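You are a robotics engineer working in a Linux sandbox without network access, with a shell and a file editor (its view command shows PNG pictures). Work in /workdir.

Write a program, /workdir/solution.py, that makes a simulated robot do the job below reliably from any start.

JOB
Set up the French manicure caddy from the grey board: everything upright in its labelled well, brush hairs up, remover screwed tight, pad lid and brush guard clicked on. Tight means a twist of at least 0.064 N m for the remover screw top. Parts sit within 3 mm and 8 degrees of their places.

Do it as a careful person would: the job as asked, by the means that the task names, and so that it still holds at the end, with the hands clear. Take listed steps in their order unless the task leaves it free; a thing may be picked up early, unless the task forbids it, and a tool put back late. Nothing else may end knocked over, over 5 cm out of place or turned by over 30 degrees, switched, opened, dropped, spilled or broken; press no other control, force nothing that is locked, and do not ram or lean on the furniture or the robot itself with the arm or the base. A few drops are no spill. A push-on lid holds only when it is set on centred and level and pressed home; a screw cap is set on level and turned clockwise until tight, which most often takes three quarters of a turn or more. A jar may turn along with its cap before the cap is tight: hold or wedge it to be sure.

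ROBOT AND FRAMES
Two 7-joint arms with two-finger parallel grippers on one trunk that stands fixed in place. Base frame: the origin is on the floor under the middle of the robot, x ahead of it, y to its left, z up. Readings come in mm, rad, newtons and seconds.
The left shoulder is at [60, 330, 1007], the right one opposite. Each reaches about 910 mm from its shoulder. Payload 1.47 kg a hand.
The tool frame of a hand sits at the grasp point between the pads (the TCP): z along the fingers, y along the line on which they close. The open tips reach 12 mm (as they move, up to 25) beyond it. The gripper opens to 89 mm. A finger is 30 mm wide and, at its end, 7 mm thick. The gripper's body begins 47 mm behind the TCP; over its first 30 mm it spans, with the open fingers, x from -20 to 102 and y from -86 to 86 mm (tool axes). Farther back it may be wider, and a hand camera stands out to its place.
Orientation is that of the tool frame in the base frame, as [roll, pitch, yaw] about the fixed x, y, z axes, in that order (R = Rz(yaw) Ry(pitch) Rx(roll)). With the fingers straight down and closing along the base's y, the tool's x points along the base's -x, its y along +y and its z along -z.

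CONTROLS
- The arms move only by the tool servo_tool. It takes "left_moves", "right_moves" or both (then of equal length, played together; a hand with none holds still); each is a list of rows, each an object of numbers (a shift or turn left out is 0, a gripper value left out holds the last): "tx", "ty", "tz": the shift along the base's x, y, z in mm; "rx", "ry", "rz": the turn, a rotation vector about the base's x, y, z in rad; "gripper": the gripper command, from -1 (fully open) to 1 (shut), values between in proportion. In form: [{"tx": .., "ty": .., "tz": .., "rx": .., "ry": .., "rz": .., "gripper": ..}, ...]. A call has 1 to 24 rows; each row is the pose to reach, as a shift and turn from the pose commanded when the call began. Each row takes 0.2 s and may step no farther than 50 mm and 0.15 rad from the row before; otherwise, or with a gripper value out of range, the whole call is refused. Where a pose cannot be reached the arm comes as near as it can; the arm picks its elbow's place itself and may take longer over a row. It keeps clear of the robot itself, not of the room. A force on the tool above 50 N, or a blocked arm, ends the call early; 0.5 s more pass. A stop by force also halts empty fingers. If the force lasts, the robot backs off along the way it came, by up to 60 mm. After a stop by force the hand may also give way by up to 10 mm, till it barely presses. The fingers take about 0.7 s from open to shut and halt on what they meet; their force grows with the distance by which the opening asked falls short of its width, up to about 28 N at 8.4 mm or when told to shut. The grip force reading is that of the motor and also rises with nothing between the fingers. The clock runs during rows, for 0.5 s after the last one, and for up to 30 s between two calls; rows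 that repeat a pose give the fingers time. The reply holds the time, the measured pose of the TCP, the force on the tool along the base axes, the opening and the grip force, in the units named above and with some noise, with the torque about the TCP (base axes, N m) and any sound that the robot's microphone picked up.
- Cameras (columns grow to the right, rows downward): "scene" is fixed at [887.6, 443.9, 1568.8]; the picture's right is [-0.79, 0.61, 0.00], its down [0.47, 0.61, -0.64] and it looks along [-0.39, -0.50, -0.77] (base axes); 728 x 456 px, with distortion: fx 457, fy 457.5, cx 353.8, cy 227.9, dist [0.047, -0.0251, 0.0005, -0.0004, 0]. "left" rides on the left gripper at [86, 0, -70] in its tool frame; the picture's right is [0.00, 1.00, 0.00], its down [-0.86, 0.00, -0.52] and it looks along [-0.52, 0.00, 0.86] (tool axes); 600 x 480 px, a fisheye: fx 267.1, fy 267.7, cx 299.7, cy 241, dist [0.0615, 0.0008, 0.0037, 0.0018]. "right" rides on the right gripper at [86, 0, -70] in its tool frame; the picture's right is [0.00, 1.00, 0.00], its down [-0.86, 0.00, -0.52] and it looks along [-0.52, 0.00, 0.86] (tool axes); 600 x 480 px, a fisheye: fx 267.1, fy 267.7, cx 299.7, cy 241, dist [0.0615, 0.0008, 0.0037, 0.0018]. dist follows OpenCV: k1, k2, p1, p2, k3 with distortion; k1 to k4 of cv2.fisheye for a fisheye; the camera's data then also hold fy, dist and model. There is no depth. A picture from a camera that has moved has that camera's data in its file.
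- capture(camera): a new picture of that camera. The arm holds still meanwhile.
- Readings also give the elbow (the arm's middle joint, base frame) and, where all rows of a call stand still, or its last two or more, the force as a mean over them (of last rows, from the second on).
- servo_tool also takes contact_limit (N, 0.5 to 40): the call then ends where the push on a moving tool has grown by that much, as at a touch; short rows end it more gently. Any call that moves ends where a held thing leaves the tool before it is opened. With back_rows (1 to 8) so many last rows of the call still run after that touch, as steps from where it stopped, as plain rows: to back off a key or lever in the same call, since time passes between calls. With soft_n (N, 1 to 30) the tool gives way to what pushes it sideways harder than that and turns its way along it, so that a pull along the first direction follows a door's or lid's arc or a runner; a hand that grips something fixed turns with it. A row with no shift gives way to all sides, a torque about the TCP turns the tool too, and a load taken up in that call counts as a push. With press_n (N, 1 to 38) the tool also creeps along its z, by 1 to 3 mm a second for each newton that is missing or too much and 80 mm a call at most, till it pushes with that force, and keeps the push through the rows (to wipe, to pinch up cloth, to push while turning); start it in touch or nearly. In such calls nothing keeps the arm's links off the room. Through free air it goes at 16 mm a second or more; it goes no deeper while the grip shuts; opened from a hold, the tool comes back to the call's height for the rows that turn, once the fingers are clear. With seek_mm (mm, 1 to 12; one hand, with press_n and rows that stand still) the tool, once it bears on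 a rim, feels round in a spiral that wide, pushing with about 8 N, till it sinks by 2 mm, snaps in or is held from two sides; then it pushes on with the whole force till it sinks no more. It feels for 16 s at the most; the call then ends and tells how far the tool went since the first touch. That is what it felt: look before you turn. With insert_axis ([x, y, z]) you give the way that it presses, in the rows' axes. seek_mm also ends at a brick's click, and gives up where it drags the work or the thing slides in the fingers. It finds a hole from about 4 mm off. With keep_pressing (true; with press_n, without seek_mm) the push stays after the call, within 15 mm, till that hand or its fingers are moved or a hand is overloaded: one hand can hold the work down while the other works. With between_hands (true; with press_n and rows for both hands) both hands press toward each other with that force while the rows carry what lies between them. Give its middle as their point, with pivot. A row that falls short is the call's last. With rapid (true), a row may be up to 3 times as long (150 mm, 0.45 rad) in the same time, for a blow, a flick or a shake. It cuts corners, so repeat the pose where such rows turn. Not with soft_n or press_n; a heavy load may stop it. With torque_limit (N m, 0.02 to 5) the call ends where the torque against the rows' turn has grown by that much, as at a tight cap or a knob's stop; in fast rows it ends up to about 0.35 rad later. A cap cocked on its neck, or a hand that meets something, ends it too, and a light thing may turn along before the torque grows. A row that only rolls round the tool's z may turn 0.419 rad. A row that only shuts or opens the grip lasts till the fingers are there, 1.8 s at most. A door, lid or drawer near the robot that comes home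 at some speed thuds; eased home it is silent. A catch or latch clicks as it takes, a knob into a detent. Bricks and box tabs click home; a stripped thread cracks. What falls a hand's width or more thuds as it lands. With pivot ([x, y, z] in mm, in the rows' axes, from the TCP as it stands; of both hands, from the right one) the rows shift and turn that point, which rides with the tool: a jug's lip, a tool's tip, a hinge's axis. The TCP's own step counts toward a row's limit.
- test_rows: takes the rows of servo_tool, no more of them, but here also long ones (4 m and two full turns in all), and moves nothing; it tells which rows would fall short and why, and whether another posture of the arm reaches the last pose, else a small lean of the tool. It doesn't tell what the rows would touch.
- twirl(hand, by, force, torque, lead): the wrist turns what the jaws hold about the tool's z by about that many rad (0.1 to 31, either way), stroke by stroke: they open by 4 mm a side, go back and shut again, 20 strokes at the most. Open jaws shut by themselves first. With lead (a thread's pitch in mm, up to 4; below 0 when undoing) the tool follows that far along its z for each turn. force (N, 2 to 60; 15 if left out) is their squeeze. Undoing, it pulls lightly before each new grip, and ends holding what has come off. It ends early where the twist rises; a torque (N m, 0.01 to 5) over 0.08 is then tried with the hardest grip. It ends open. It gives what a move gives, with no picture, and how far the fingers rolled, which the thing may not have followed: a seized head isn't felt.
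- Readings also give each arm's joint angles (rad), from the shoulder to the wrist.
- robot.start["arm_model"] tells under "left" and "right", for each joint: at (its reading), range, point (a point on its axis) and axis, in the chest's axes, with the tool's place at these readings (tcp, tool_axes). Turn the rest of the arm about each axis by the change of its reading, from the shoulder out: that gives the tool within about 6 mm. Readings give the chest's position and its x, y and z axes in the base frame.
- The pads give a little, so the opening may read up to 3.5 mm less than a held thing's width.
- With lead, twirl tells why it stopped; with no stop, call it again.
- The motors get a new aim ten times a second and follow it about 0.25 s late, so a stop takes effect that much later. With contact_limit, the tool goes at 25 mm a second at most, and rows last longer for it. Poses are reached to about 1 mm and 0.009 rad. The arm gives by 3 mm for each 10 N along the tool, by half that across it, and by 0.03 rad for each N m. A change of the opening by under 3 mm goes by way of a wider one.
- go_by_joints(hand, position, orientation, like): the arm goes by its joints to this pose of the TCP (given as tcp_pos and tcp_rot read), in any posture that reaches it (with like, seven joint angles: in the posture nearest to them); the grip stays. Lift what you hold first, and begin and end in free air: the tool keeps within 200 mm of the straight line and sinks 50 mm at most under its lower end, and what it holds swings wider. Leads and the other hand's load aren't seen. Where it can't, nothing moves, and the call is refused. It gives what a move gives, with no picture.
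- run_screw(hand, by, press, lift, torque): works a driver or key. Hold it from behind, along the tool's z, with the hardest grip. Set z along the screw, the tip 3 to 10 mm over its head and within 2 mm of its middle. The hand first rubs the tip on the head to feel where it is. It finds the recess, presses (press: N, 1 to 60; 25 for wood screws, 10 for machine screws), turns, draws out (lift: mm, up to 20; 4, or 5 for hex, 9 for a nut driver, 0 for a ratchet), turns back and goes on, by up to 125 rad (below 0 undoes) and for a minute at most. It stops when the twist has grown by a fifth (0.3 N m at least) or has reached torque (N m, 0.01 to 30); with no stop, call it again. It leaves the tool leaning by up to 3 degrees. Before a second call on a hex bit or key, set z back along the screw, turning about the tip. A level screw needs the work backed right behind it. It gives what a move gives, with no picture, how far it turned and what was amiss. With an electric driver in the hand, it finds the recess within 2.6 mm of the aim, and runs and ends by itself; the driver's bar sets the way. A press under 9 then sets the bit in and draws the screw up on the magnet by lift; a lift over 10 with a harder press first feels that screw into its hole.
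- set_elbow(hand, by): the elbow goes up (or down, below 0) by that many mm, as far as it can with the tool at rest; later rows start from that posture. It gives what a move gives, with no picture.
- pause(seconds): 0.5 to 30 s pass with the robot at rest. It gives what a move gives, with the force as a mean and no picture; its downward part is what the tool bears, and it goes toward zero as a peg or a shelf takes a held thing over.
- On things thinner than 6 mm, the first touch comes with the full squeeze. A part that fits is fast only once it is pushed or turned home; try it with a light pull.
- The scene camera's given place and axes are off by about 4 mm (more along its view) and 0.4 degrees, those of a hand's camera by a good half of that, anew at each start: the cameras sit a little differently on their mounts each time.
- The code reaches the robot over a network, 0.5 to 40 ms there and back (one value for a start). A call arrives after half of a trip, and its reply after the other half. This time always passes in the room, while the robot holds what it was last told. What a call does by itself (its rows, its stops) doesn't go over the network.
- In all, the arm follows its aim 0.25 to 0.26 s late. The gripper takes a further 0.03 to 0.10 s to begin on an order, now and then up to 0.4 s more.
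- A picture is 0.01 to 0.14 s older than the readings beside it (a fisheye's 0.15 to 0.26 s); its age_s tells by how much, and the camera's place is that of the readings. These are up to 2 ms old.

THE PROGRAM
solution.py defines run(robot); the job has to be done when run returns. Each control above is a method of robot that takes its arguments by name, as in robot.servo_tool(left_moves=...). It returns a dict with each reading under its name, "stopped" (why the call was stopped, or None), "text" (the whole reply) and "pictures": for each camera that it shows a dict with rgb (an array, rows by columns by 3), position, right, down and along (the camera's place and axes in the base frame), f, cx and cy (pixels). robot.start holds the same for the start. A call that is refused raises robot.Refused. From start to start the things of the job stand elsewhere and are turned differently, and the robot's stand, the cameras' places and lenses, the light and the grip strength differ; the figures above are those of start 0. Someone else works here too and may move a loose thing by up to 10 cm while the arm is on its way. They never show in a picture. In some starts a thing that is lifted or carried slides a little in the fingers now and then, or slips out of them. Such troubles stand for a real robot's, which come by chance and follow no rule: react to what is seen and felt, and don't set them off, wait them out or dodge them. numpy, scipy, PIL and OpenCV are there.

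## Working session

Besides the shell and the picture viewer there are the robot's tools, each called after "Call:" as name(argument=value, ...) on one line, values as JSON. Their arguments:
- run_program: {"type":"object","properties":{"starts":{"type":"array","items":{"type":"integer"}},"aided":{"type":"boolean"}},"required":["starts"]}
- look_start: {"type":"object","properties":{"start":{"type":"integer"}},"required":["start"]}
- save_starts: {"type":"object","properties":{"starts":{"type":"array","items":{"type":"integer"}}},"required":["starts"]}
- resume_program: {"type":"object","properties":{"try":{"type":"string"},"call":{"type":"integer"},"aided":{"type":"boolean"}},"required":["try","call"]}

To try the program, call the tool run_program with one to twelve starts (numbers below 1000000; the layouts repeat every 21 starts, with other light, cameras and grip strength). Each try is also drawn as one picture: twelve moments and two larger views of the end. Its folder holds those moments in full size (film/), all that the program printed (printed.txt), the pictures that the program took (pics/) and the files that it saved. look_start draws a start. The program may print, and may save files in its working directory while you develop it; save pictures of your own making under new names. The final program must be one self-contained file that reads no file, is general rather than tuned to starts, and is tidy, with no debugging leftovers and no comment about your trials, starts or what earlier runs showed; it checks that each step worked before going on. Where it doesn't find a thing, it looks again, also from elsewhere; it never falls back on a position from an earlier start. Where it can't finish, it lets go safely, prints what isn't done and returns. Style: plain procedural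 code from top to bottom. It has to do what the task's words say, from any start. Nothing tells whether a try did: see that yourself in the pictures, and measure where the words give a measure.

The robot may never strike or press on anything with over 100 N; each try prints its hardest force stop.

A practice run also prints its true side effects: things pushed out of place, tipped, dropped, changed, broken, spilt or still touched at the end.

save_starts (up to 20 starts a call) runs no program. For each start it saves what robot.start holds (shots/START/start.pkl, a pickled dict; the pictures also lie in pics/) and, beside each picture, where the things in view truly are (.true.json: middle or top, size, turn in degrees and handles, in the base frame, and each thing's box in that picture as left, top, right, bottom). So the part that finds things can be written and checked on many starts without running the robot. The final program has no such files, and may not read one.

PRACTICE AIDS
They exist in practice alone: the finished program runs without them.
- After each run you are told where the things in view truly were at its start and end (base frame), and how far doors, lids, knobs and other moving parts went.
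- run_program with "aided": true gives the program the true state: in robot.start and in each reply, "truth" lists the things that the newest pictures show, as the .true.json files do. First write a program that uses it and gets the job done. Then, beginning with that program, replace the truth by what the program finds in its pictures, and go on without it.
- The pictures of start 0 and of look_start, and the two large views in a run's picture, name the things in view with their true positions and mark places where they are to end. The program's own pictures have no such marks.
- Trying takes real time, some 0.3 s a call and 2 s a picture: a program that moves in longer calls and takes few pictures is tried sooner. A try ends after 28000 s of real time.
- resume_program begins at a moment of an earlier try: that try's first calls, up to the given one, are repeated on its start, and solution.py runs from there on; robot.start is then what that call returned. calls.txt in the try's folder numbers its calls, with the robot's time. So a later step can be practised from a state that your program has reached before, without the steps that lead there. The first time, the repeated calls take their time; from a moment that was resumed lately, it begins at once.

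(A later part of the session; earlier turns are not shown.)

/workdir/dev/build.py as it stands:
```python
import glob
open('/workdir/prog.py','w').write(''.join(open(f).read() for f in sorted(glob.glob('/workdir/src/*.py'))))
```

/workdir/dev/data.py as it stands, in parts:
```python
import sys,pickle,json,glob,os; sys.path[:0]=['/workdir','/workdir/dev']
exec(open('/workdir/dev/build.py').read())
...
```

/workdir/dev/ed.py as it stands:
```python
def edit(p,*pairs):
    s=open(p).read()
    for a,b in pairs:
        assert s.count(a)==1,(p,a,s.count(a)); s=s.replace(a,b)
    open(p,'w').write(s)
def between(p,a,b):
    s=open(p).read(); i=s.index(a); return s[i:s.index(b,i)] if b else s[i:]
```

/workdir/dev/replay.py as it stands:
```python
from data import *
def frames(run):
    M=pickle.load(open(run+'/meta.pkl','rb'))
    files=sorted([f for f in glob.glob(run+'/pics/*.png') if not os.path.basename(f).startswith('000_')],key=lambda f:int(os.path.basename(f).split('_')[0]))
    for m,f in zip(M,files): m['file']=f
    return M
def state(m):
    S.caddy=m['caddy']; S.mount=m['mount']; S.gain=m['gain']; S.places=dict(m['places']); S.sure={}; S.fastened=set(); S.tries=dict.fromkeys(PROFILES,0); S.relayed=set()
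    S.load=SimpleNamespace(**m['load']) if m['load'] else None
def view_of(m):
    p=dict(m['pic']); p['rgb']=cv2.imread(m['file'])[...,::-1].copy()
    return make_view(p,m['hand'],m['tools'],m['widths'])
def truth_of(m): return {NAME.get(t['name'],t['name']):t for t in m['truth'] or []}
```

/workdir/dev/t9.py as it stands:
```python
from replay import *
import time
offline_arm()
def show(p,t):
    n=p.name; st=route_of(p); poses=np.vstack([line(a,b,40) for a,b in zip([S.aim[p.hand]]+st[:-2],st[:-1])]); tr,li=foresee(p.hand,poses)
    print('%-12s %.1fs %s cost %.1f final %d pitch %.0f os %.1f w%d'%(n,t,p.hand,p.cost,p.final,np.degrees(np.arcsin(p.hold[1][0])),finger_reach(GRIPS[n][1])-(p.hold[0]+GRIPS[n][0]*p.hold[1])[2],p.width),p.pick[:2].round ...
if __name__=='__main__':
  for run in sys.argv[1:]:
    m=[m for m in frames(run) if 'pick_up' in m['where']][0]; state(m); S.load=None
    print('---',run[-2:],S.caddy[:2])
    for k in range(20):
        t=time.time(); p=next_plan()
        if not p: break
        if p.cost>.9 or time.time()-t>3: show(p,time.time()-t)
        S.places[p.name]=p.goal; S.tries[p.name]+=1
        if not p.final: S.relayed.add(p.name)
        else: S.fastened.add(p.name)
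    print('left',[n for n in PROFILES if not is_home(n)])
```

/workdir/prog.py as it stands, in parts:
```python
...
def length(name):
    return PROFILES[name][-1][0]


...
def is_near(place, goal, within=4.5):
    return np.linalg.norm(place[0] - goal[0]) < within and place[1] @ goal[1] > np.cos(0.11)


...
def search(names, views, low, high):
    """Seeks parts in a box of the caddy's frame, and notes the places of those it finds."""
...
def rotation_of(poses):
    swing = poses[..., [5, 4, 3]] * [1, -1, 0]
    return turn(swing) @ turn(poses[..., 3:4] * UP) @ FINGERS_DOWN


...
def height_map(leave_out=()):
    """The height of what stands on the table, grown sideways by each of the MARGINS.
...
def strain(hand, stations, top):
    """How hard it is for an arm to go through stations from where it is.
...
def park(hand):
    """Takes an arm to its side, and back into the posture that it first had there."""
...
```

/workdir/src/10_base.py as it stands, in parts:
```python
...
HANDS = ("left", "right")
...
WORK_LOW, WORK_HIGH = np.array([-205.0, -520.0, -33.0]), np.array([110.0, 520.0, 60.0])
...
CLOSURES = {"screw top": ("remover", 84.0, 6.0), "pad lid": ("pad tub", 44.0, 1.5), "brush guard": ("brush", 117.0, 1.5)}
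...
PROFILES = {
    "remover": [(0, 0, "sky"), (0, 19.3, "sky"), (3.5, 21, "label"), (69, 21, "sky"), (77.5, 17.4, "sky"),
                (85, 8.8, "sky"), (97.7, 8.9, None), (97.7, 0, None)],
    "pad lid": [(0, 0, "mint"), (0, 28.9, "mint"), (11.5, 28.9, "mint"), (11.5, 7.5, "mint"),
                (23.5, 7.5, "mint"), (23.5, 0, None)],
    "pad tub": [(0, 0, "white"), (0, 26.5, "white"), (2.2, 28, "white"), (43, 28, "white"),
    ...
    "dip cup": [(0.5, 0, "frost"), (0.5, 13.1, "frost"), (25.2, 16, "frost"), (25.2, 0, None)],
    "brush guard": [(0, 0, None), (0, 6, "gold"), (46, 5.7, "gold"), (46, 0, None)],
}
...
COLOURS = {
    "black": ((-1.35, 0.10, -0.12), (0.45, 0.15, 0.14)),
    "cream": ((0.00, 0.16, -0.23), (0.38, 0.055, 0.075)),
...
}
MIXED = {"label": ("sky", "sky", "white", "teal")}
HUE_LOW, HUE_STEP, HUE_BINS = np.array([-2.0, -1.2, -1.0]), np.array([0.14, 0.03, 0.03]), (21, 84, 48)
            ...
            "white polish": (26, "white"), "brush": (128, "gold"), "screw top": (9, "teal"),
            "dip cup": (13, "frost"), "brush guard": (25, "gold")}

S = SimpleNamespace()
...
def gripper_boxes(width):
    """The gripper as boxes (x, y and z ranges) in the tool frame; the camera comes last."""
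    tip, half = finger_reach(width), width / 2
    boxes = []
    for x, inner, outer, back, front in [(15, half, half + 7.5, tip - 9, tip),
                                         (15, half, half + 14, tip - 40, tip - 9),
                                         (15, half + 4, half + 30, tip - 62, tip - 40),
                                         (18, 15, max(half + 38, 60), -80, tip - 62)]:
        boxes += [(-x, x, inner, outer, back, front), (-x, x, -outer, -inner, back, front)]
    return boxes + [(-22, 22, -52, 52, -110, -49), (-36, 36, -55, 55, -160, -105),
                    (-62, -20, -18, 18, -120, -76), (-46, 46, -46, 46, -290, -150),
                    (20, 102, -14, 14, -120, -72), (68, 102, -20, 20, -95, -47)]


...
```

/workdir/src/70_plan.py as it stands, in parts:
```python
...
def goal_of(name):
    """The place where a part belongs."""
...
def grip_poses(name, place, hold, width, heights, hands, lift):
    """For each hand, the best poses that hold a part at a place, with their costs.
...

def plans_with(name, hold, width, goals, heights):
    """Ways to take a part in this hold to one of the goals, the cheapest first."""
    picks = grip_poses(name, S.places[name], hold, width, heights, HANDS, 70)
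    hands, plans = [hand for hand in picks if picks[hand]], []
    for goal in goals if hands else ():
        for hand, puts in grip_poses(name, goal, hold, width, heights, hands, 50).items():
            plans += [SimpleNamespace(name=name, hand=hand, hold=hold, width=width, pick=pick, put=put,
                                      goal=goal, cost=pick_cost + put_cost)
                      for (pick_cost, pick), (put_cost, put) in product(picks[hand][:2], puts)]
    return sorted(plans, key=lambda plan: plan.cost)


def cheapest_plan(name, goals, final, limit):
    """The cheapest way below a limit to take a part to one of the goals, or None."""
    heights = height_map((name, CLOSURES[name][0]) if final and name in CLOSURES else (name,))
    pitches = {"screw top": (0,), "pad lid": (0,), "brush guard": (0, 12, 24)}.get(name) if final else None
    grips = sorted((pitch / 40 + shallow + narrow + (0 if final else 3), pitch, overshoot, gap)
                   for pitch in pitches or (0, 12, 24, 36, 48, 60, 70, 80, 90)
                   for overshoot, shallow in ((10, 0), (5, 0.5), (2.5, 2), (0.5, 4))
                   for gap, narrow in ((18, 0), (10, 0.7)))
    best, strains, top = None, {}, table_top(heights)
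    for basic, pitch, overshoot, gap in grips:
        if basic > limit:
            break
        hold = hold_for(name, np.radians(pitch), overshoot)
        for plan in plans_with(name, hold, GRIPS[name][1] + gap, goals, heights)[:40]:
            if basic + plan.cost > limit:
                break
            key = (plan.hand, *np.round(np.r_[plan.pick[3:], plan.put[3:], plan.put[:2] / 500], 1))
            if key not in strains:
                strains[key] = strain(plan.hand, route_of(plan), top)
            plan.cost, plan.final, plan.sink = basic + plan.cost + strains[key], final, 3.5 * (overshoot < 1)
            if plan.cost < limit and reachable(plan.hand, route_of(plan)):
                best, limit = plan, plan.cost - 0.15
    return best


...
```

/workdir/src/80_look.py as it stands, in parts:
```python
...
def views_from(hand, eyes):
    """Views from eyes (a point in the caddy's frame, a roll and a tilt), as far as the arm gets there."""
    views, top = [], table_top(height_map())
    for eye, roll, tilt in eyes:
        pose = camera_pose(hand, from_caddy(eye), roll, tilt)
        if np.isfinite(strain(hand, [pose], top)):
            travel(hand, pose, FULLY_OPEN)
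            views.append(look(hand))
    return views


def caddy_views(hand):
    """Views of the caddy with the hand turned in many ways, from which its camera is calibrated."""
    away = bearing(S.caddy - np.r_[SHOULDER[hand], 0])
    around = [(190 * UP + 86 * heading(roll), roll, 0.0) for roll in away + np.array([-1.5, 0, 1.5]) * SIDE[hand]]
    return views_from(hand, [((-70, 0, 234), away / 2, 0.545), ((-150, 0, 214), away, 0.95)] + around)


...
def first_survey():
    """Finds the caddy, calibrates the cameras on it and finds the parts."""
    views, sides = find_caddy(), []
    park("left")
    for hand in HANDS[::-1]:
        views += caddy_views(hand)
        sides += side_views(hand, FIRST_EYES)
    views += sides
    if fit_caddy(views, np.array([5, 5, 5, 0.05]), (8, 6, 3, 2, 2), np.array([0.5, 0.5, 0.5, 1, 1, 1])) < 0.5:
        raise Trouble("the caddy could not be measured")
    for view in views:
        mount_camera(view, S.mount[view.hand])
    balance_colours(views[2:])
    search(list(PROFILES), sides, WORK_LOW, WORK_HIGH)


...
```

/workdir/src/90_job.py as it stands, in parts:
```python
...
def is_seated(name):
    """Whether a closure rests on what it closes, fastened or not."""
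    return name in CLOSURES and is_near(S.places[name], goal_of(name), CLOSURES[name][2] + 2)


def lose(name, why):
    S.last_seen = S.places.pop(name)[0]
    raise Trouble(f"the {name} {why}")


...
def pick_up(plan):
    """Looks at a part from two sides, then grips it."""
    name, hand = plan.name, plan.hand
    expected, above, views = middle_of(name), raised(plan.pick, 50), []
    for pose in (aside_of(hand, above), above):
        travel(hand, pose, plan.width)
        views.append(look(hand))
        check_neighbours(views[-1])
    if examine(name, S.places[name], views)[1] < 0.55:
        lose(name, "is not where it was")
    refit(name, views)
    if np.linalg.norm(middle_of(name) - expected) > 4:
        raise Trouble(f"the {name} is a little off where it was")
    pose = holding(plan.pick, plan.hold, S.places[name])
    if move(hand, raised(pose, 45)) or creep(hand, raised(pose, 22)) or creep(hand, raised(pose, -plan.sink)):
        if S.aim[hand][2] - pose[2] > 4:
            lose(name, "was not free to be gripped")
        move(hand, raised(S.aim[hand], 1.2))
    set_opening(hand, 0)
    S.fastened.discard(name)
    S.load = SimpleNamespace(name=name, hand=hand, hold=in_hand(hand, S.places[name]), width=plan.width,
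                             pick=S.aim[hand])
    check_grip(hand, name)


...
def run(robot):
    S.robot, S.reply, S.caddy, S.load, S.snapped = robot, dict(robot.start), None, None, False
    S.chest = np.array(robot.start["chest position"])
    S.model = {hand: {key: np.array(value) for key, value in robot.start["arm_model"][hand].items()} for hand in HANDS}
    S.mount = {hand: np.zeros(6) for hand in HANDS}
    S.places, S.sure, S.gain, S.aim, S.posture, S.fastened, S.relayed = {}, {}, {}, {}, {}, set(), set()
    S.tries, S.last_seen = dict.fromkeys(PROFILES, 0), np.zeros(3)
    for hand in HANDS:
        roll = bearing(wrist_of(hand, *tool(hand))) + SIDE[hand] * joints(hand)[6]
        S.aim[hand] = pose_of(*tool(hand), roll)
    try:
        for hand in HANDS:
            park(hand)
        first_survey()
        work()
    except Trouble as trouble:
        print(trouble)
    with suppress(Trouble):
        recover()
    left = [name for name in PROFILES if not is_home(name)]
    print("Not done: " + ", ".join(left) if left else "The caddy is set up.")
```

```bash
cd /workdir && cp -r src dev/src_v2 && cat > /tmp/e1.py <<'E'
import sys; sys.path.insert(0,'/workdir/dev')
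from ed import *
edit('src/10_base.py',
 ('''    "brush guard": [(0, 0, None), (0, 6, "gold"), (46, 5.7, "gold"), (46, 0, None)],''','''    "brush guard": [(0, 0, None), (0, 6, "mirror"), (46, 5.7, "gold"), (46, 0, None)],'''),
 ('''    "black": ((-1.35''','''    "amber": ((-0.45, 0.55, -0.82), (0.22, 0.12, 0.07)),
    "black": ((-1.35'''),
 ('''MIXED = {"label": ("sky", "sky", "white", "teal")}''','''MIXED = {"label": ("sky", "sky", "white", "teal"), "mirror": ("gold", "gold", "amber")}'''),
 ('''"brush guard": (25, "gold")}''','''"brush guard": (25, "mirror")}'''),
 ('''(18, 15, max(half + 38, 60), -80, tip - 62)]''','''(18, 15, max(half + 43, 64), -80, tip - 60)]'''),
 ('''(15, half + 4, half + 30, tip - 62, tip - 40),''','''(15, half + 4, half + 30, tip - 60, tip - 40),'''),
)
edit('src/70_plan.py',
 (between('src/70_plan.py','def plans_with','    hands, plans'),'''def plans_with(name, hold, width, goals, pick_heights, put_heights):
    """Ways to take a part in this hold to one of the goals, the cheapest first."""
    picks = grip_poses(name, S.places[name], hold, width, pick_heights, HANDS, 70)
    for hand in picks:
        picks[hand] = sorted(((cost + balked(pick), pick) for cost, pick in picks[hand]), key=lambda item: item[0])
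'''),
 ('grip_poses(name, goal, hold, width, heights, hands, 50)','grip_poses(name, goal, hold, width, put_heights, hands, 50)'),
 ('''def plans_with(''','''def balked(pick):
    """What it costs that grips like this one were stopped by something before."""
    alike = [np.linalg.norm(pick[:3] - other[:3]) < 15 and abs(rotation_of(pick)[:, 1] @ rotation_of(other)[:, 1]) > 0.85
             for other in S.balked]
    return 4 * sum(alike)


def plans_with('''),
 ('''    heights = height_map((name, CLOSURES[name][0]) if final and name in CLOSURES else (name,))
''','''    at_goal = height_map((name, CLOSURES[name][0]) if final and name in CLOSURES else (name,))
    heights = at_goal if is_seated(name) else height_map((name,))
'''),
 ('GRIPS[name][1] + gap, goals, heights)','GRIPS[name][1] + gap, goals, heights, at_goal)'),
)
edit('src/80_look.py',
 ('''        if np.isfinite(strain(hand, [pose], top)):
            travel''','''        if not np.isfinite(strain(hand, [pose], top)):
            park(hand)
        if np.isfinite(strain(hand, [pose], top)):
            travel'''),
 ('''[((-70, 0, 234), away / 2, 0.545), ((-150, 0, 214), away, 0.95)] + around)''','''around + [((-70, 0, 234), away / 2, 0.545), ((-150, 0, 214), away, 0.95)])'''),
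 ('''        views += caddy_views(hand)
''','''        views += caddy_views(hand)
        park(hand)
'''),
)
edit('src/90_job.py',
 ('''            lose(name, "was not free''','''            S.balked.append(pose)
            lose(name, "was not free'''),
 ('''    return name in CLOSURES and is_near(S.places[name], goal_of(name), CLOSURES[name][2] + 2)''','''    on_host = name in CLOSURES and CLOSURES[name][0] in S.places
    return on_host and is_near(S.places[name], goal_of(name), CLOSURES[name][2] + 2)'''),
 ('S.tries, S.last_seen = dict.fromkeys(PROFILES, 0), np.zeros(3)','S.tries, S.last_seen, S.balked = dict.fromkeys(PROFILES, 0), np.zeros(3), []'),
)
edit('dev/replay.py',('S.relayed=set()','S.relayed=set(); S.balked=[]'))
E
python3 /tmp/e1.py && cat > dev/t19.py <<'E'
from replay import *
import time
# search on the side views of logged runs: RUN [first last]
for run in sys.argv[1:]:
    M=frames(run); G=[m for m in M if m['gain']][0]; first=[m for m in M if 'pick_up' in m['where']][0]
    ms=[m for m in M if 'side_views' in m['where'] and m['n']<first['n']]
    ms=[m for m in ms if 'first_survey' in m['where']] if sum('first_survey' in m['where'] for m in ms)>=11 else ms[:13]
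    state(G); S.places={}; V=[view_of(m) for m in ms]; T={}
    for m in ms: T.update(truth_of(m))
    t=time.time(); search(list(PROFILES),V,WORK_LOW,WORK_HIGH); o=[]
    for n in PROFILES:
        if n not in S.places: o.append('%s MISSING %.2f'%(n,S.sure[n])); continue
        p=S.places[n]; e=np.linalg.norm(p[0]+p[1]*length(n)/2-T[n]['centre']) if n in T else -1
        o.append(('%s %.2f'%(n[:7],S.sure[n]))+(' BAD(%.1f)'%(e) if e>2.2 or e<0 else ''))
    print(run[-2:],len(V),'%.0fs'%(time.time()-t),'; '.join(o),flush=True)
E
(OMP_NUM_THREADS=1 python3 dev/t19.py runs/015_start59 runs/015_start5[2-8] > /tmp/o1 2>&1 &) ; sleep 2; OMP_NUM_THREADS=1 python3 dev/t7.py; cat /tmp/o1
```

```text
21 16s remover 0.71; pad lid 0.80; pad tub 0.73; pink po 0.68; top coa 0.60; base co 0.70; white p 0.71; brush 0.65; screw t 0.74; dip cup 0.81; brush g 0.70
22 14s remover 0.77; pad lid 0.75; pad tub 0.62; pink po 0.68; top coa 0.71; base co 0.72; white p 0.74; brush 0.65; screw t 0.81; dip cup 0.81; brush g 0.67
23 14s remover 0.77; pad lid 0.81; pad tub 0.72; pink po 0.74; top coa 0.66; base co 0.73; white p 0.78; brush 0.67; screw t 0.81; dip cup 0.84; brush g 0.76
25 14s remover 0.67; pad lid 0.75; pad tub 0.63; pink po 0.74; top coa 0.63; base co 0.68; white p 0.70; brush 0.67; screw t 0.76; dip cup 0.82; brush g 0.65
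26 17s remover 0.70; pad lid 0.74; pad tub 0.72; pink po 0.69; top coa 0.67; base co 0.71; white p 0.72; brush 0.66; screw t 0.84; dip cup 0.79; brush g 0.70
27 15s remover 0.75; pad lid 0.73; pad tub 0.66; pink po 0.68; top coa 0.74; base co 0.79; white p 0.81; brush 0.70; screw t 0.79; dip cup 0.84; brush g 0.65
28 18s remover 0.78; pad lid 0.82; pad tub 0.78; pink po 0.55; top coa 0.40; base co 0.68; white p 0.64; brush 0.63; screw t 0.80; dip cup 0.61; brush g 0.71
29 20s remover 0.66; pad lid 0.73; pad tub 0.72; pink po 0.62; top coa 0.52; base co 0.66; white p 0.73; brush 0.67; screw t 0.72; dip cup 0.75; brush g 0.68
354.748
59 13 15s remover 0.80; pad lid 0.81; pad tub 0.64; pink po 0.69; top coa 0.66; base co 0.69; white p 0.79; brush 0.67; screw t 0.77; dip cup 0.76; brush g 0.73
52 10 13s remover 0.74; pad lid 0.82; pad tub 0.73; pink po 0.79; top coa 0.71; base co 0.76; white p 0.80; brush 0.74; screw t 0.85; dip cup 0.77; brush g 0.83
53 12 14s remover 0.74; pad lid 0.74; pad tub 0.74; pink po 0.73; top coa 0.67; base co 0.74; white p 0.74; brush 0.67; screw t 0.84; dip cup 0.80; brush g 0.81
54 12 15s remover 0.79; pad lid 0.81; pad tub 0.80; pink po 0.78; top coa 0.72; base co 0.76; white p 0.79; brush 0.69; screw t 0.74; dip cup 0.86; brush g 0.78
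55 10 13s remover 0.75; pad lid 0.80; pad tub 0.67; pink po 0.71; top coa 0.72; base co 0.75; white p 0.75; brush 0.73; screw t 0.86; dip cup 0.85; brush g 0.75
56 12 15s remover 0.79; pad lid 0.80; pad tub 0.77; pink po 0.77; top coa 0.62; base co 0.77; white p 0.80; brush 0.66; screw t 0.89; dip cup 0.89; brush g 0.77
57 12 15s remover 0.79; pad lid 0.80; pad tub 0.75; pink po 0.78; top coa 0.73; base co 0.80; white p 0.85; brush 0.69; screw t 0.78; dip cup 0.87; brush g 0.77
58 9 12s remover 0.76; pad lid 0.83; pad tub 0.76; pink po 0.72; top coa 0.70; base co 0.75; white p 0.76; brush 0.70; screw t 0.80; dip cup 0.69; brush g 0.80
```

```bash
cd /workdir && ls -d runs/*; (OMP_NUM_THREADS=1 python3 dev/t9.py runs/015_start5* > /tmp/o1 2>&1 &) ; sleep 2; OMP_NUM_THREADS=1 python3 dev/t9.py runs/013_start* | cut -c1-150; sleep 20; cut -c1-150 /tmp/o1
```

```text
runs/002_start1
runs/004_start0
runs/005_start0
runs/006_start3
runs/007_start3
runs/008_start3
runs/009_start3
runs/010_start1
runs/010_start2
runs/011_start21
runs/011_start22
runs/011_start23
runs/011_start25
runs/011_start26
runs/011_start27
runs/011_start28
runs/011_start29
runs/012_start23
runs/012_start26
runs/013_start42
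runs/013_start43
runs/013_start45
runs/013_start46
runs/013_start48
runs/013_start49
runs/013_start50
runs/013_start51
runs/014_start0
runs/015_start52
runs/015_start53
runs/015_start54
runs/015_start55
runs/015_start56
runs/015_start57
runs/015_start58
runs/015_start59
--- 42 [ 646.96 -100.12]
top coat     0.8s right cost 0.9 final 1 pitch 36 os 10.0 w35 [601. 243.] [0.87 0.4  0.49] [ 682. -202.] [0.35 0.59 0.21] q [-0.11  0.48  0.3   2.1  -
brush        4.2s right cost 6.3 final 1 pitch 70 os 5.0 w17 [516.  90.] [-1.54  0.17  0.37] [ 604. -131.] [0.35 1.15 0.42] q [ 0.81  0.75 -0.51  2.41
left []
--- 43 [547.05  99.85]
brush        2.8s left cost 2.7 final 1 pitch 60 os 5.0 w25 [420. 287.] [-1.57 -0.    0.53] [506.  83.] [-0.52  0.91 -0.52] q [-0.37  0.67  0.96  2.67
left []
--- 45 [546.92 -50.05]
brush        2.8s left cost 2.8 final 1 pitch 80 os 10.0 w25 [419. 144.] [-1.57  0.    0.18] [506. -75.] [ 0.   1.4 -0. ] q [ 0.77  0.58  0.3   2.1  -
left []
--- 46 [697.1   99.91]
brush        2.1s left cost 2.7 final 1 pitch 60 os 5.0 w25 [570. 287.] [-1.57 -0.    0.53] [654.  78.] [-0.17  1.03 -0.18] q [ 0.44  0.47 -0.02  1.95
screw top    1.1s right cost 3.0 final 0 pitch 0 os 10.0 w44 [ 720. -208.] [ 0.17 -0.   -0.02] [ 567. -130.] [0.35 0.   0.  ] q [ 0.71  0.51 -0.36  1.
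pad lid      0.6s right cost 1.5 final 1 pitch 0 os 10.0 w33 [ 651. -287.] [ 0.  0. -0.] [673.   7.] [0.7 0.  0. ] q [ 0.63  1.   -0.28  0.85  0.25  1
left []
--- 48 [596.96  -0.17]
white polish 6.6s left cost 0.3 final 1 pitch 12 os 10.0 w35 [568. 400.] [0.17 0.21 0.04] [637. -32.] [-0.52  0.18 -0.1 ] q [ 0.78  0.71 -0.29  1.46  
pink polish  1.6s left cost 2.7 final 1 pitch 60 os 5.0 w35 [544. 403.] [ 1.64  0.03 -0.51] [623.  30.] [0.17 1.03 0.18] q [ 1.62  1.05 -1.23  2.03 -0
brush        3.8s left cost 4.1 final 1 pitch 80 os 5.0 w17 [466. 194.] [-1.55  0.17  0.18] [552. -22.] [-0.17  1.38 -0.24] q [ 0.51  0.5   0.31  2.25
left []
--- 49 [647.1   99.82]
white polish 6.0s left cost 0.4 final 1 pitch 0 os 10.0 w35 [648. 306.] [-0.    0.01  0.  ] [690.  67.] [-0.35  0.    0.  ] q [ 0.6   0.92 -0.37  1.06
top coat     7.4s left cost 0.3 final 1 pitch 12 os 10.0 w35 [589. 503.] [0.35 0.21 0.08] [687.   2.] [-0.52  0.18 -0.1 ] q [ 0.73  0.83 -0.38  1.28  
pink polish  1.4s left cost 2.3 final 1 pitch 60 os 5.0 w35 [548. 490.] [ 2.23  0.3  -0.39] [673. 130.] [0.17 1.03 0.18] q [ 0.85  0.79 -0.26  1.93  1
brush        2.4s left cost 2.6 final 1 pitch 60 os 5.0 w25 [520. 287.] [-1.57  0.    0.54] [604.  78.] [-0.17  1.03 -0.18] q [ 0.37  0.35  0.11  2.15
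left []
--- 50 [497.06  99.91]
pad tub      3.2s right cost 0.1 final 1 pitch 0 os 10.0 w74 [ 410. -245.] [0.7  0.   0.14] [473.   7.] [0.7 0.  0. ] q [ 0.73  0.37 -0.05  1.96  0.02
remover      3.3s right cost 4.6 final 1 pitch 70 os 5.0 w60 [ 540. -321.] [-1.51  0.15  0.38] [455. 206.] [-0.35  1.15 -0.42] q [ 1.09  0.96  0.29  1
brush        3.5s left cost 3.3 final 1 pitch 70 os 5.0 w25 [366. 290.] [-1.54  0.17  0.36] [453.  72.] [0.17 1.2  0.21] q [ 0.07  0.31  0.92  2.54 -1
left []
--- 51 [547.03  49.8 ]
top coat     6.0s right cost 0.0 final 1 pitch 0 os 10.0 w35 [441. 118.] [0.87 0.03 0.02] [590. -49.] [0.52 0.   0.  ] q [ 0.2   0.58  0.36  1.62 -0.2
white polish 6.1s left cost 9.3 final 0 pitch 80 os 10.0 w35 [605. 440.] [ 0.86 -0.11 -0.13] [ 453. -195.] [0.35 1.31 0.48] q [ 1.48  1.07 -0.28  1.32
brush        2.8s left cost 2.8 final 1 pitch 60 os 5.0 w25 [420. 237.] [-1.57  0.    0.53] [505.  31.] [-0.35  0.98 -0.36] q [ 0.19  0.2   0.45  2.39
left []
--- 52 [497.12 100.12]
brush        3.5s left cost 3.3 final 1 pitch 80 os 10.0 w25 [369. 294.] [-1.57 -0.    0.19] [457.  73.] [0.17 1.38 0.24] q [ 0.06  0.56  0.97  2.54 -
left []
--- 53 [ 647.04 -100.19]
brush        2.0s right cost 2.6 final 1 pitch 60 os 5.0 w25 [519.  87.] [-1.57 -0.    0.53] [ 604. -128.] [0.17 1.03 0.18] q [ 1.19  0.69 -0.82  2.44
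left []
--- 54 [646.96  -0.11]
brush        2.7s left cost 2.9 final 1 pitch 70 os 5.0 w25 [520. 190.] [-1.57 -0.    0.35] [603. -22.] [-0.17  1.2  -0.21] q [ 0.66  0.5   0.03  2.04
left []
--- 55 [597.13  49.99]
white polish 2.1s left cost 4.2 final 1 pitch 60 os 2.5 w35 [631. 461.] [ 1.55 -0.01 -0.52] [621.  17.] [-0.    1.05 -0.  ] q [ 1.45  0.93 -0.75  2.03
brush        2.7s left cost 2.8 final 1 pitch 60 os 5.0 w25 [470. 237.] [-1.57 -0.    0.52] [555.  31.] [-0.35  0.98 -0.36] q [ 0.29  0.3   0.28  2.23
left []
--- 56 [646.99 -50.1 ]
top coat     0.7s left cost 1.0 final 1 pitch 24 os 10.0 w35 [534. 309.] [-0.    0.42  0.01] [ 685. -145.] [-0.7   0.32 -0.27] q [ 0.72  1.   -0.13  1
brush        2.3s right cost 2.6 final 1 pitch 60 os 5.0 w25 [519. 137.] [-1.57 -0.    0.53] [605. -81.] [0.35 0.98 0.36] q [ 0.56  0.54 -0.08  2.37  
left []
--- 57 [597.03  49.85]
brush        2.7s left cost 2.8 final 1 pitch 60 os 5.0 w25 [470. 237.] [-1.57  0.    0.53] [555.  31.] [-0.35  0.98 -0.36] q [ 0.29  0.3   0.28  2.23
left []
--- 58 [547.17  49.97]
base coat    1.7s left cost 2.7 final 1 pitch 80 os 10.0 w35 [548. 456.] [ 1.45 -0.02 -0.17] [588. 163.] [-1.4   0.24 -1.38] q [-0.01  0.66 -0.13  1.9
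brush        3.0s left cost 2.8 final 1 pitch 60 os 5.0 w25 [419. 237.] [-1.57 -0.    0.53] [505.  31.] [-0.35  0.98 -0.36] q [ 0.18  0.2   0.46  2.39
left []
--- 59 [646.94  49.8 ]
brush        4.7s left cost 2.6 final 1 pitch 60 os 5.0 w25 [520. 237.] [-1.57  0.    0.53] [608.  36.] [-0.7   0.8  -0.67] q [-0.5   0.99  1.14  2.27
left ['pad lid', 'pad tub', 'brush guard']
```

```bash
cd /workdir && python3 dev/build.py
```

```text
(no output)
```

Call:
run_program(starts=[60,61,62,64,69,70,71,72], aided=true)

```text
start 60: the program ran to its end; ended at 789 s after 557 calls; force stops 0; side effects: none; picture: runs/016_start60/film.png
truly, at the start (base frame, mm): new white polish middle [571.0, 86.0, 800.0], turned 84.0 degrees; new top coat middle [462.0, 279.0, 774.0], turned -1.0 degrees; new base coat middle [509.0, 127.0, 800.0], turned 20.0 degrees; new pink polish middle [365.0, 63.0, 794.0], turned -50.0 degrees; new remover middle [439.0, -381.0, 815.0], turned -164.0 degrees; dip cup middle [519.0, 278.0, 773.0], turned -107.0 degrees; pad tub middle [422.0, -496.0, 786.0], turned -70.0 degrees; filbert brush middle [419.0, 95.0, 781.0], turned 2.0 degrees; remover screw top middle [388.0, -95.0, 775.0], turned 141.0 degrees; pad tub lid middle [418.0, -304.0, 778.0], turned -165.0 degrees; brush guard middle [414.0, -206.0, 789.0], turned -150.0 degrees; caddy block middle [547.0, -100.0, 781.0], turned -90.0 degrees; grey work board middle [500.0, -100.0, 771.0], turned -90.0 degrees; practice nail with the gold peg middle [695.0, 37.0, 784.0], turned -85.0 degrees; practice nail with the black peg middle [695.0, 81.0, 784.0], turned -85.0 degrees; practice nail with the white peg middle [695.0, 125.0, 784.0], turned -90.0 degrees
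truly, at the end (base frame, mm): new white polish middle [590.0, -133.0, 814.0], turned 63.0 degrees; new top coat middle [590.0, -200.0, 814.0], turned -44.0 degrees; new base coat middle [591.0, -2.0, 814.0], turned 0.0 degrees; new pink polish middle [591.0, -68.0, 814.0], turned -71.0 degrees; new remover middle [521.0, 0.0, 829.0], turned -128.0 degrees; dip cup middle [521.0, -68.0, 800.0], turned -148.0 degrees; pad tub middle [523.0, -193.0, 806.0], turned -26.0 degrees; filbert brush middle [521.0, -126.0, 848.0], turned -26.0 degrees; remover screw top middle [521.0, 0.0, 873.0], turned 128.0 degrees; pad tub lid middle [523.0, -193.0, 836.0], turned -125.0 degrees; brush guard middle [521.0, -126.0, 912.0], turned -140.0 degrees; electric nail file switch middle [675.0, 465.0, 785.0], turned to -12.0 degrees (shut -12.0, open 12.0); emery board middle [652.0, -530.0, 766.0], turned -89.0 degrees; electric nail file middle [675.0, 434.0, 771.0], turned -90.0 degrees; sanding bit middle [675.0, 355.0, 771.0], turned to -0.0 degrees (shut 0.0, open 360.0)
truly, parts that move: left table drawer slides from 0 (shut) to 300 (open) mm: 0 at the start, 0 to 0 on the way, 0 at the end; electric nail file switch turns from -12 (shut) to 12 (open) degrees: -12 at the start, -12 to -12 on the way, -12 at the end; right table drawer slides from 0 (shut) to 300 (open) mm: 0 at the start, 0 to 0 on the way, 0 at the end; clean-up brush bristles turns from -65 (shut) to 65 (open) degrees: 0 at the start, 0 to 0 on the way, 0 at the end; sanding bit turns from 0 (shut) to 360 (open) degrees: -0 at the start, -0 to -0 on the way, -0 at the end
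The caddy is set up.
real 1108 cpu 72 robot 789 mem 304

start 61: the program ran to its end; ended at 690 s after 491 calls; force stops 0; side effects: none; picture: runs/016_start61/film.png
truly, at the start (base frame, mm): new white polish middle [384.0, 312.0, 800.0], turned -159.0 degrees; new top coat middle [458.0, 287.0, 800.0], turned -163.0 degrees; new base coat middle [516.0, 257.0, 800.0], turned 128.0 degrees; new pink polish middle [456.0, 368.0, 794.0], turned 44.0 degrees; new remover middle [520.0, -179.0, 815.0], turned -106.0 degrees; dip cup middle [320.0, 200.0, 776.0], turned -171.0 degrees; pad tub middle [517.0, -341.0, 789.0], turned -176.0 degrees; filbert brush middle [370.0, 195.0, 781.0], turned 2.0 degrees; remover screw top middle [351.0, -248.0, 775.0], turned -180.0 degrees; pad tub lid middle [361.0, -134.0, 778.0], turned 18.0 degrees; brush guard middle [308.0, 102.0, 783.0], turned -153.0 degrees; caddy block middle [497.0, 0.0, 781.0], turned -90.0 degrees; grey work board middle [450.0, 0.0, 771.0], turned -90.0 degrees; clean-up brush middle [642.0, -94.0, 764.0], turned 58.0 degrees; buffer block middle [658.0, -385.0, 776.0], turned -88.0 degrees; cotton pad middle [688.0, -39.0, 761.0], its own corners [[667.0, -18.0, 761.0], [667.0, -59.0, 761.0], [708.0, -59.0, 761.0], [708.0, -18.0, 761.0]], 100% lying open
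truly, at the end (base frame, mm): new white polish middle [540.0, -33.0, 814.0], turned 161.0 degrees; new top coat middle [541.0, -99.0, 814.0], turned 167.0 degrees; new base coat middle [540.0, 100.0, 814.0], turned 108.0 degrees; new pink polish middle [540.0, 34.0, 814.0], turned 10.0 degrees; new remover middle [471.0, 100.0, 829.0], turned -78.0 degrees; dip cup middle [471.0, 33.0, 800.0], turned -130.0 degrees; pad tub middle [473.0, -93.0, 806.0], turned -105.0 degrees; filbert brush middle [471.0, -25.0, 848.0], turned -11.0 degrees; remover screw top middle [471.0, 100.0, 873.0], turned -152.0 degrees; pad tub lid middle [473.0, -93.0, 836.0], turned 29.0 degrees; brush guard middle [471.0, -25.0, 912.0], turned -171.0 degrees; emery board middle [602.0, -430.0, 766.0], turned -89.0 degrees; sanding bit middle [625.0, 455.0, 771.0], turned to -0.0 degrees (shut 0.0, open 360.0); emery board middle [627.0, -433.0, 766.0], turned -91.0 degrees; electric nail file switch middle [625.0, 565.0, 785.0], turned to -12.0 degrees (shut -12.0, open 12.0); electric nail file middle [625.0, 534.0, 771.0], turned -90.0 degrees
truly, parts that move: sanding bit turns from 0 (shut) to 360 (open) degrees: -0 at the start, -0 to -0 on the way, -0 at the end; left table drawer slides from 0 (shut) to 300 (open) mm: 0 at the start, 0 to 0 on the way, 0 at the end; right table drawer slides from 0 (shut) to 300 (open) mm: 0 at the start, 0 to 0 on the way, 0 at the end; clean-up brush bristles turns from -65 (shut) to 65 (open) degrees: 0 at the start, 0 to 0 on the way, 0 at the end; electric nail file switch turns from -12 (shut) to 12 (open) degrees: -12 at the start, -12 to -12 on the way, -12 at the end
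The caddy is set up.
real 966 cpu 63 robot 690 mem 331

start 62: the program ran to its end; ended at 798 s after 551 calls; force stops 0; side effects: none; picture: runs/016_start62/film.png
truly, at the start (base frame, mm): new white polish middle [418.0, 475.0, 775.0], turned -8.0 degrees; new top coat middle [642.0, 414.0, 800.0], turned 98.0 degrees; new base coat middle [522.0, 306.0, 800.0], turned -104.0 degrees; new pink polish middle [606.0, 319.0, 800.0], turned -145.0 degrees; new remover middle [633.0, -169.0, 815.0], turned 88.0 degrees; dip cup middle [470.0, 77.0, 779.0], turned 7.0 degrees; pad tub middle [469.0, -228.0, 791.0], turned -138.0 degrees; filbert brush middle [469.0, 295.0, 781.0], turned 2.0 degrees; remover screw top middle [591.0, -272.0, 769.0], turned -9.0 degrees; pad tub lid middle [524.0, -87.0, 778.0], turned 119.0 degrees; brush guard middle [461.0, -117.0, 789.0], turned -42.0 degrees; grey work board middle [550.0, 100.0, 771.0], turned -90.0 degrees; caddy block middle [597.0, 100.0, 781.0], turned -90.0 degrees; practice nail with the gold peg middle [745.0, 237.0, 784.0], turned -85.0 degrees; practice nail with the black peg middle [745.0, 281.0, 784.0], turned -85.0 degrees; practice nail with the white peg middle [745.0, 325.0, 784.0], turned -90.0 degrees
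truly, at the end (base frame, mm): new white polish middle [641.0, 67.0, 814.0], turned -61.0 degrees; new top coat middle [641.0, 1.0, 814.0], turned 57.0 degrees; new base coat middle [641.0, 199.0, 814.0], turned -115.0 degrees; new pink polish middle [641.0, 133.0, 814.0], turned -165.0 degrees; new remover middle [571.0, 200.0, 829.0], turned 135.0 degrees; dip cup middle [572.0, 133.0, 800.0], turned -13.0 degrees; pad tub middle [574.0, 6.0, 806.0], turned -178.0 degrees; filbert brush middle [571.0, 75.0, 848.0], turned 12.0 degrees; remover screw top middle [571.0, 200.0, 873.0], turned 58.0 degrees; pad tub lid middle [574.0, 6.0, 836.0], turned 138.0 degrees; brush guard middle [571.0, 75.0, 912.0], turned -17.0 degrees
truly, parts that move: clean-up brush bristles turns from -65 (shut) to 65 (open) degrees: 0 at the start, 0 to 0 on the way, 0 at the end; sanding bit turns from 0 (shut) to 360 (open) degrees: -0 at the start, -0 to -0 on the way, -0 at the end; electric nail file switch turns from -12 (shut) to 12 (open) degrees: -12 at the start, -12 to -12 on the way, -12 at the end
The caddy is set up.
real 1167 cpu 72 robot 798 mem 331

start 64: the program ran to its end; ended at 708 s after 483 calls; force stops 0; side effects: none; picture: runs/016_start64/film.png
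truly, at the start (base frame, mm): new white polish middle [463.0, 343.0, 800.0], turned 113.0 degrees; new top coat middle [381.0, 162.0, 800.0], turned 33.0 degrees; new base coat middle [521.0, 282.0, 800.0], turned 94.0 degrees; new pink polish middle [526.0, 462.0, 794.0], turned -70.0 degrees; new remover middle [505.0, -121.0, 815.0], turned 162.0 degrees; dip cup middle [467.0, 416.0, 779.0], turned 24.0 degrees; pad tub middle [388.0, -94.0, 792.0], turned 58.0 degrees; filbert brush middle [420.0, 295.0, 781.0], turned 2.0 degrees; remover screw top middle [382.0, 91.0, 775.0], turned 159.0 degrees; pad tub lid middle [548.0, -298.0, 772.0], turned -143.0 degrees; brush guard middle [493.0, -65.0, 789.0], turned 172.0 degrees; practice nail with the white peg middle [695.0, 325.0, 784.0], turned -90.0 degrees; practice nail with the blue peg middle [695.0, 369.0, 784.0], turned -93.0 degrees; practice nail with the black peg middle [695.0, 281.0, 784.0], turned -85.0 degrees; practice nail with the green peg middle [695.0, 413.0, 784.0], turned -97.0 degrees; caddy block middle [547.0, 100.0, 781.0], turned -90.0 degrees
truly, at the end (base frame, mm): new white polish middle [590.0, 68.0, 814.0], turned 83.0 degrees; new top coat middle [591.0, 1.0, 814.0], turned 33.0 degrees; new base coat middle [590.0, 198.0, 814.0], turned 94.0 degrees; new pink polish middle [590.0, 133.0, 814.0], turned -110.0 degrees; new remover middle [521.0, 201.0, 829.0], turned -177.0 degrees; dip cup middle [521.0, 133.0, 800.0], turned -36.0 degrees; pad tub middle [524.0, 7.0, 806.0], turned 89.0 degrees; filbert brush middle [522.0, 75.0, 849.0], turned -20.0 degrees; remover screw top middle [521.0, 201.0, 873.0], turned 159.0 degrees; pad tub lid middle [524.0, 7.0, 836.0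], turned -102.0 degrees; brush guard middle [523.0, 76.0, 912.0], turned -141.0 degrees; emery board middle [652.0, -330.0, 766.0], turned -89.0 degrees; emery board middle [677.0, -333.0, 766.0], turned -91.0 degrees; practice nail with the green peg middle [695.0, 413.0, 784.0], turned -97.0 degrees; practice nail with the blue peg middle [695.0, 369.0, 784.0], turned -93.0 degrees; grey work board middle [500.0, 100.0, 771.0], turned -90.0 degrees
truly, parts that move: clean-up brush bristles turns from -65 (shut) to 65 (open) degrees: 0 at the start, 0 to 0 on the way, 0 at the end; sanding bit turns from 0 (shut) to 360 (open) degrees: -0 at the start, -0 to -0 on the way, -0 at the end; electric nail file switch turns from -12 (shut) to 12 (open) degrees: -12 at the start, -12 to -12 on the way, -12 at the end
The caddy is set up.
real 1011 cpu 59 robot 708 mem 306

start 69: the program ran to its end; ended at 748 s after 500 calls; force stops 0; side effects: none; picture: runs/016_start69/film.png
truly, at the start (base frame, mm): new white polish middle [571.0, 401.0, 794.0], turned -120.0 degrees; new top coat middle [600.0, 217.0, 800.0], turned 102.0 degrees; new base coat middle [547.0, 223.0, 800.0], turned 141.0 degrees; new pink polish middle [546.0, 375.0, 774.0], turned 3.0 degrees; new remover middle [440.0, -122.0, 815.0], turned 10.0 degrees; dip cup middle [423.0, 144.0, 777.0], turned -11.0 degrees; pad tub middle [629.0, -277.0, 792.0], turned 142.0 degrees; filbert brush middle [470.0, 195.0, 781.0], turned 2.0 degrees; remover screw top middle [626.0, -180.0, 775.0], turned -127.0 degrees; pad tub lid middle [613.0, -395.0, 772.0], turned 116.0 degrees; brush guard middle [502.0, 168.0, 789.0], turned -128.0 degrees; grey work board middle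 [550.0, 0.0, 771.0], turned -90.0 degrees; caddy block middle [597.0, 0.0, 781.0], turned -90.0 degrees; clean-up brush middle [742.0, -94.0, 764.0], turned 58.0 degrees; practice nail with the white peg middle [745.0, 225.0, 784.0], turned -90.0 degrees; practice nail with the blue peg middle [745.0, 269.0, 784.0], turned -93.0 degrees
truly, at the end (base frame, mm): new white polish middle [641.0, -34.0, 814.0], turned -161.0 degrees; new top coat middle [640.0, -100.0, 814.0], turned 72.0 degrees; new base coat middle [640.0, 99.0, 814.0], turned 134.0 degrees; new pink polish middle [640.0, 33.0, 814.0], turned -93.0 degrees; new remover middle [571.0, 100.0, 829.0], turned 9.0 degrees; dip cup middle [571.0, 33.0, 800.0], turned 30.0 degrees; pad tub middle [573.0, -94.0, 806.0], turned 166.0 degrees; filbert brush middle [571.0, -25.0, 849.0], turned -12.0 degrees; remover screw top middle [571.0, 100.0, 873.0], turned -62.0 degrees; pad tub lid middle [573.0, -94.0, 836.0], turned 168.0 degrees; brush guard middle [572.0, -25.0, 912.0], turned -145.0 degrees
truly, parts that move: right table drawer slides from 0 (shut) to 300 (open) mm: 0 at the start, 0 to 0 on the way, 0 at the end; clean-up brush bristles turns from -65 (shut) to 65 (open) degrees: 0 at the start, 0 to 0 on the way, 0 at the end; sanding bit turns from 0 (shut) to 360 (open) degrees: -0 at the start, -0 to -0 on the way, -0 at the end; electric nail file switch turns from -12 (shut) to 12 (open) degrees: -12 at the start, -12 to -12 on the way, -12 at the end
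The caddy is set up.
real 1122 cpu 72 robot 748 mem 326

start 70: the program ran to its end; ended at 759 s after 504 calls; force stops 0; side effects: none; picture: runs/016_start70/film.png
truly, at the start (base frame, mm): new white polish middle [648.0, 306.0, 800.0], turned -79.0 degrees; new top coat middle [592.0, 505.0, 794.0], turned 53.0 degrees; new base coat middle [503.0, 146.0, 800.0], turned 120.0 degrees; new pink polish middle [565.0, 467.0, 774.0], turned 38.0 degrees; new remover middle [673.0, -121.0, 815.0], turned 83.0 degrees; dip cup middle [466.0, 258.0, 773.0], turned -92.0 degrees; pad tub middle [631.0, -205.0, 792.0], turned 31.0 degrees; filbert brush middle [520.0, 295.0, 781.0], turned 2.0 degrees; remover screw top middle [501.0, -22.0, 775.0], turned -179.0 degrees; pad tub lid middle [513.0, -163.0, 778.0], turned 119.0 degrees; brush guard middle [690.0, -192.0, 789.0], turned 104.0 degrees; grey work board middle [600.0, 100.0, 771.0], turned -90.0 degrees; caddy block middle [647.0, 100.0, 781.0], turned -90.0 degrees
truly, at the end (base frame, mm): new white polish middle [691.0, 67.0, 814.0], turned -98.0 degrees; new top coat middle [691.0, 1.0, 814.0], turned 5.0 degrees; new base coat middle [690.0, 199.0, 814.0], turned 129.0 degrees; new pink polish middle [690.0, 132.0, 814.0], turned -2.0 degrees; new remover middle [621.0, 200.0, 829.0], turned 91.0 degrees; dip cup middle [621.0, 133.0, 800.0], turned -131.0 degrees; pad tub middle [624.0, 6.0, 806.0], turned 58.0 degrees; filbert brush middle [621.0, 75.0, 848.0], turned 0.0 degrees; remover screw top middle [621.0, 200.0, 873.0], turned -170.0 degrees; pad tub lid middle [624.0, 6.0, 836.0], turned 138.0 degrees; brush guard middle [621.0, 75.0, 912.0], turned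 136.0 degrees
truly, parts that move: clean-up brush bristles turns from -65 (shut) to 65 (open) degrees: 0 at the start, 0 to 0 on the way, 0 at the end; sanding bit turns from 0 (shut) to 360 (open) degrees: -0 at the start, -0 to -0 on the way, -0 at the end; electric nail file switch turns from -12 (shut) to 12 (open) degrees: -12 at the start, -12 to -12 on the way, -12 at the end
The caddy is set up.
real 1066 cpu 73 robot 759 mem 330

start 71: the program ran to its end; ended at 758 s after 497 calls; force stops 0; side effects: none; picture: runs/016_start71/film.png
truly, at the start (base frame, mm): new white polish middle [331.0, 295.0, 800.0], turned 63.0 degrees; new top coat middle [389.0, 417.0, 800.0], turned 14.0 degrees; new base coat middle [532.0, 467.0, 794.0], turned 8.0 degrees; new pink polish middle [547.0, 379.0, 800.0], turned -94.0 degrees; new remover middle [542.0, -301.0, 781.0], turned 2.0 degrees; dip cup middle [382.0, -85.0, 779.0], turned -47.0 degrees; pad tub middle [410.0, -241.0, 789.0], turned -4.0 degrees; filbert brush middle [369.0, 295.0, 781.0], turned 2.0 degrees; remover screw top middle [318.0, 229.0, 772.0], turned 96.0 degrees; pad tub lid middle [366.0, -156.0, 778.0], turned -165.0 degrees; brush guard middle [423.0, 285.0, 789.0], turned 127.0 degrees; practice nail with the green peg middle [645.0, 413.0, 784.0], turned -97.0 degrees; practice nail with the blue peg middle [645.0, 369.0, 784.0], turned -93.0 degrees; sanding bit middle [625.0, 555.0, 771.0], turned to -0.0 degrees (shut 0.0, open 360.0); practice nail with the white peg middle [645.0, 325.0, 784.0], turned -90.0 degrees; caddy block middle [497.0, 100.0, 781.0], turned -90.0 degrees
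truly, at the end (base frame, mm): new white polish middle [541.0, 67.0, 814.0], turned 45.0 degrees; new top coat middle [541.0, 1.0, 814.0], turned -19.0 degrees; new base coat middle [540.0, 198.0, 814.0], turned -32.0 degrees; new pink polish middle [541.0, 132.0, 814.0], turned -124.0 degrees; new remover middle [471.0, 201.0, 829.0], turned 26.0 degrees; dip cup middle [472.0, 133.0, 800.0], turned -29.0 degrees; pad tub middle [474.0, 7.0, 806.0], turned 4.0 degrees; filbert brush middle [471.0, 76.0, 848.0], turned -21.0 degrees; remover screw top middle [471.0, 201.0, 873.0], turned 119.0 degrees; pad tub lid middle [474.0, 7.0, 836.0], turned -152.0 degrees; brush guard middle [471.0, 75.0, 912.0], turned 127.0 degrees; emery board middle [602.0, -330.0, 766.0], turned -89.0 degrees; practice nail with the green peg middle [645.0, 413.0, 784.0], turned -97.0 degrees; emery board middle [627.0, -333.0, 766.0], turned -91.0 degrees; practice nail with the blue peg middle [645.0, 369.0, 784.0], turned -93.0 degrees; practice nail with the white peg middle [645.0, 325.0, 784.0], turned -90.0 degrees
truly, parts that move: sanding bit turns from 0 (shut) to 360 (open) degrees: -0 at the start, -0 to -0 on the way, -0 at the end; clean-up brush bristles turns from -65 (shut) to 65 (open) degrees: 0 at the start, 0 to 0 on the way, 0 at the end; electric nail file switch turns from -12 (shut) to 12 (open) degrees: -12 at the start, -12 to -12 on the way, -12 at the end
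The caddy is set up.
real 1121 cpu 75 robot 758 mem 322

start 72: the program ran to its end; ended at 753 s after 516 calls; force stops 0; side effects: none; picture: runs/016_start72/film.png
truly, at the start (base frame, mm): new white polish middle [591.0, 424.0, 774.0], turned 139.0 degrees; new top coat middle [441.0, 119.0, 800.0], turned -115.0 degrees; new base coat middle [576.0, 323.0, 800.0], turned 149.0 degrees; new pink polish middle [554.0, 446.0, 794.0], turned -134.0 degrees; new remover middle [411.0, -63.0, 815.0], turned 107.0 degrees; dip cup middle [367.0, 212.0, 776.0], turned 92.0 degrees; pad tub middle [556.0, -144.0, 792.0], turned -23.0 degrees; filbert brush middle [420.0, 245.0, 781.0], turned 2.0 degrees; remover screw top middle [462.0, -132.0, 775.0], turned 43.0 degrees; pad tub lid middle [416.0, -253.0, 778.0], turned 74.0 degrees; brush guard middle [510.0, 231.0, 789.0], turned 65.0 degrees; grey work board middle [500.0, 50.0, 771.0], turned -90.0 degrees; caddy block middle [547.0, 50.0, 781.0], turned -90.0 degrees; practice nail with the black peg middle [695.0, 231.0, 784.0], turned -85.0 degrees; practice nail with the gold peg middle [695.0, 187.0, 784.0], turned -85.0 degrees; practice nail with the white peg middle [695.0, 275.0, 784.0], turned -90.0 degrees
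truly, at the end (base frame, mm): new white polish middle [591.0, 17.0, 814.0], turned -162.0 degrees; new top coat middle [589.0, -49.0, 814.0], turned -135.0 degrees; new base coat middle [590.0, 149.0, 814.0], turned 129.0 degrees; new pink polish middle [590.0, 82.0, 814.0], turned -173.0 degrees; new remover middle [521.0, 151.0, 829.0], turned 126.0 degrees; dip cup middle [521.0, 83.0, 800.0], turned 121.0 degrees; pad tub middle [523.0, -43.0, 806.0], turned -13.0 degrees; filbert brush middle [521.0, 25.0, 848.0], turned -10.0 degrees; remover screw top middle [521.0, 151.0, 873.0], turned 62.0 degrees; pad tub lid middle [523.0, -43.0, 836.0], turned 104.0 degrees; brush guard middle [521.0, 25.0, 912.0], turned 81.0 degrees; emery board middle [652.0, -380.0, 766.0], turned -89.0 degrees; emery board middle [677.0, -383.0, 766.0], turned -91.0 degrees; sanding bit middle [675.0, 505.0, 771.0], turned to -0.0 degrees (shut 0.0, open 360.0); practice nail with the green peg middle [695.0, 363.0, 784.0], turned -97.0 degrees
truly, parts that move: left table drawer slides from 0 (shut) to 300 (open) mm: 0 at the start, 0 to 0 on the way, 0 at the end; right table drawer slides from 0 (shut) to 300 (open) mm: 0 at the start, 0 to 0 on the way, 0 at the end; clean-up brush bristles turns from -65 (shut) to 65 (open) degrees: 0 at the start, 0 to 0 on the way, 0 at the end; sanding bit turns from 0 (shut) to 360 (open) degrees: -0 at the start, -0 to -0 on the way, -0 at the end; electric nail file switch turns from -12 (shut) to 12 (open) degrees: -12 at the start, -12 to -12 on the way, -12 at the end
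The caddy is set up.
real 1068 cpu 75 robot 753 mem 306
```

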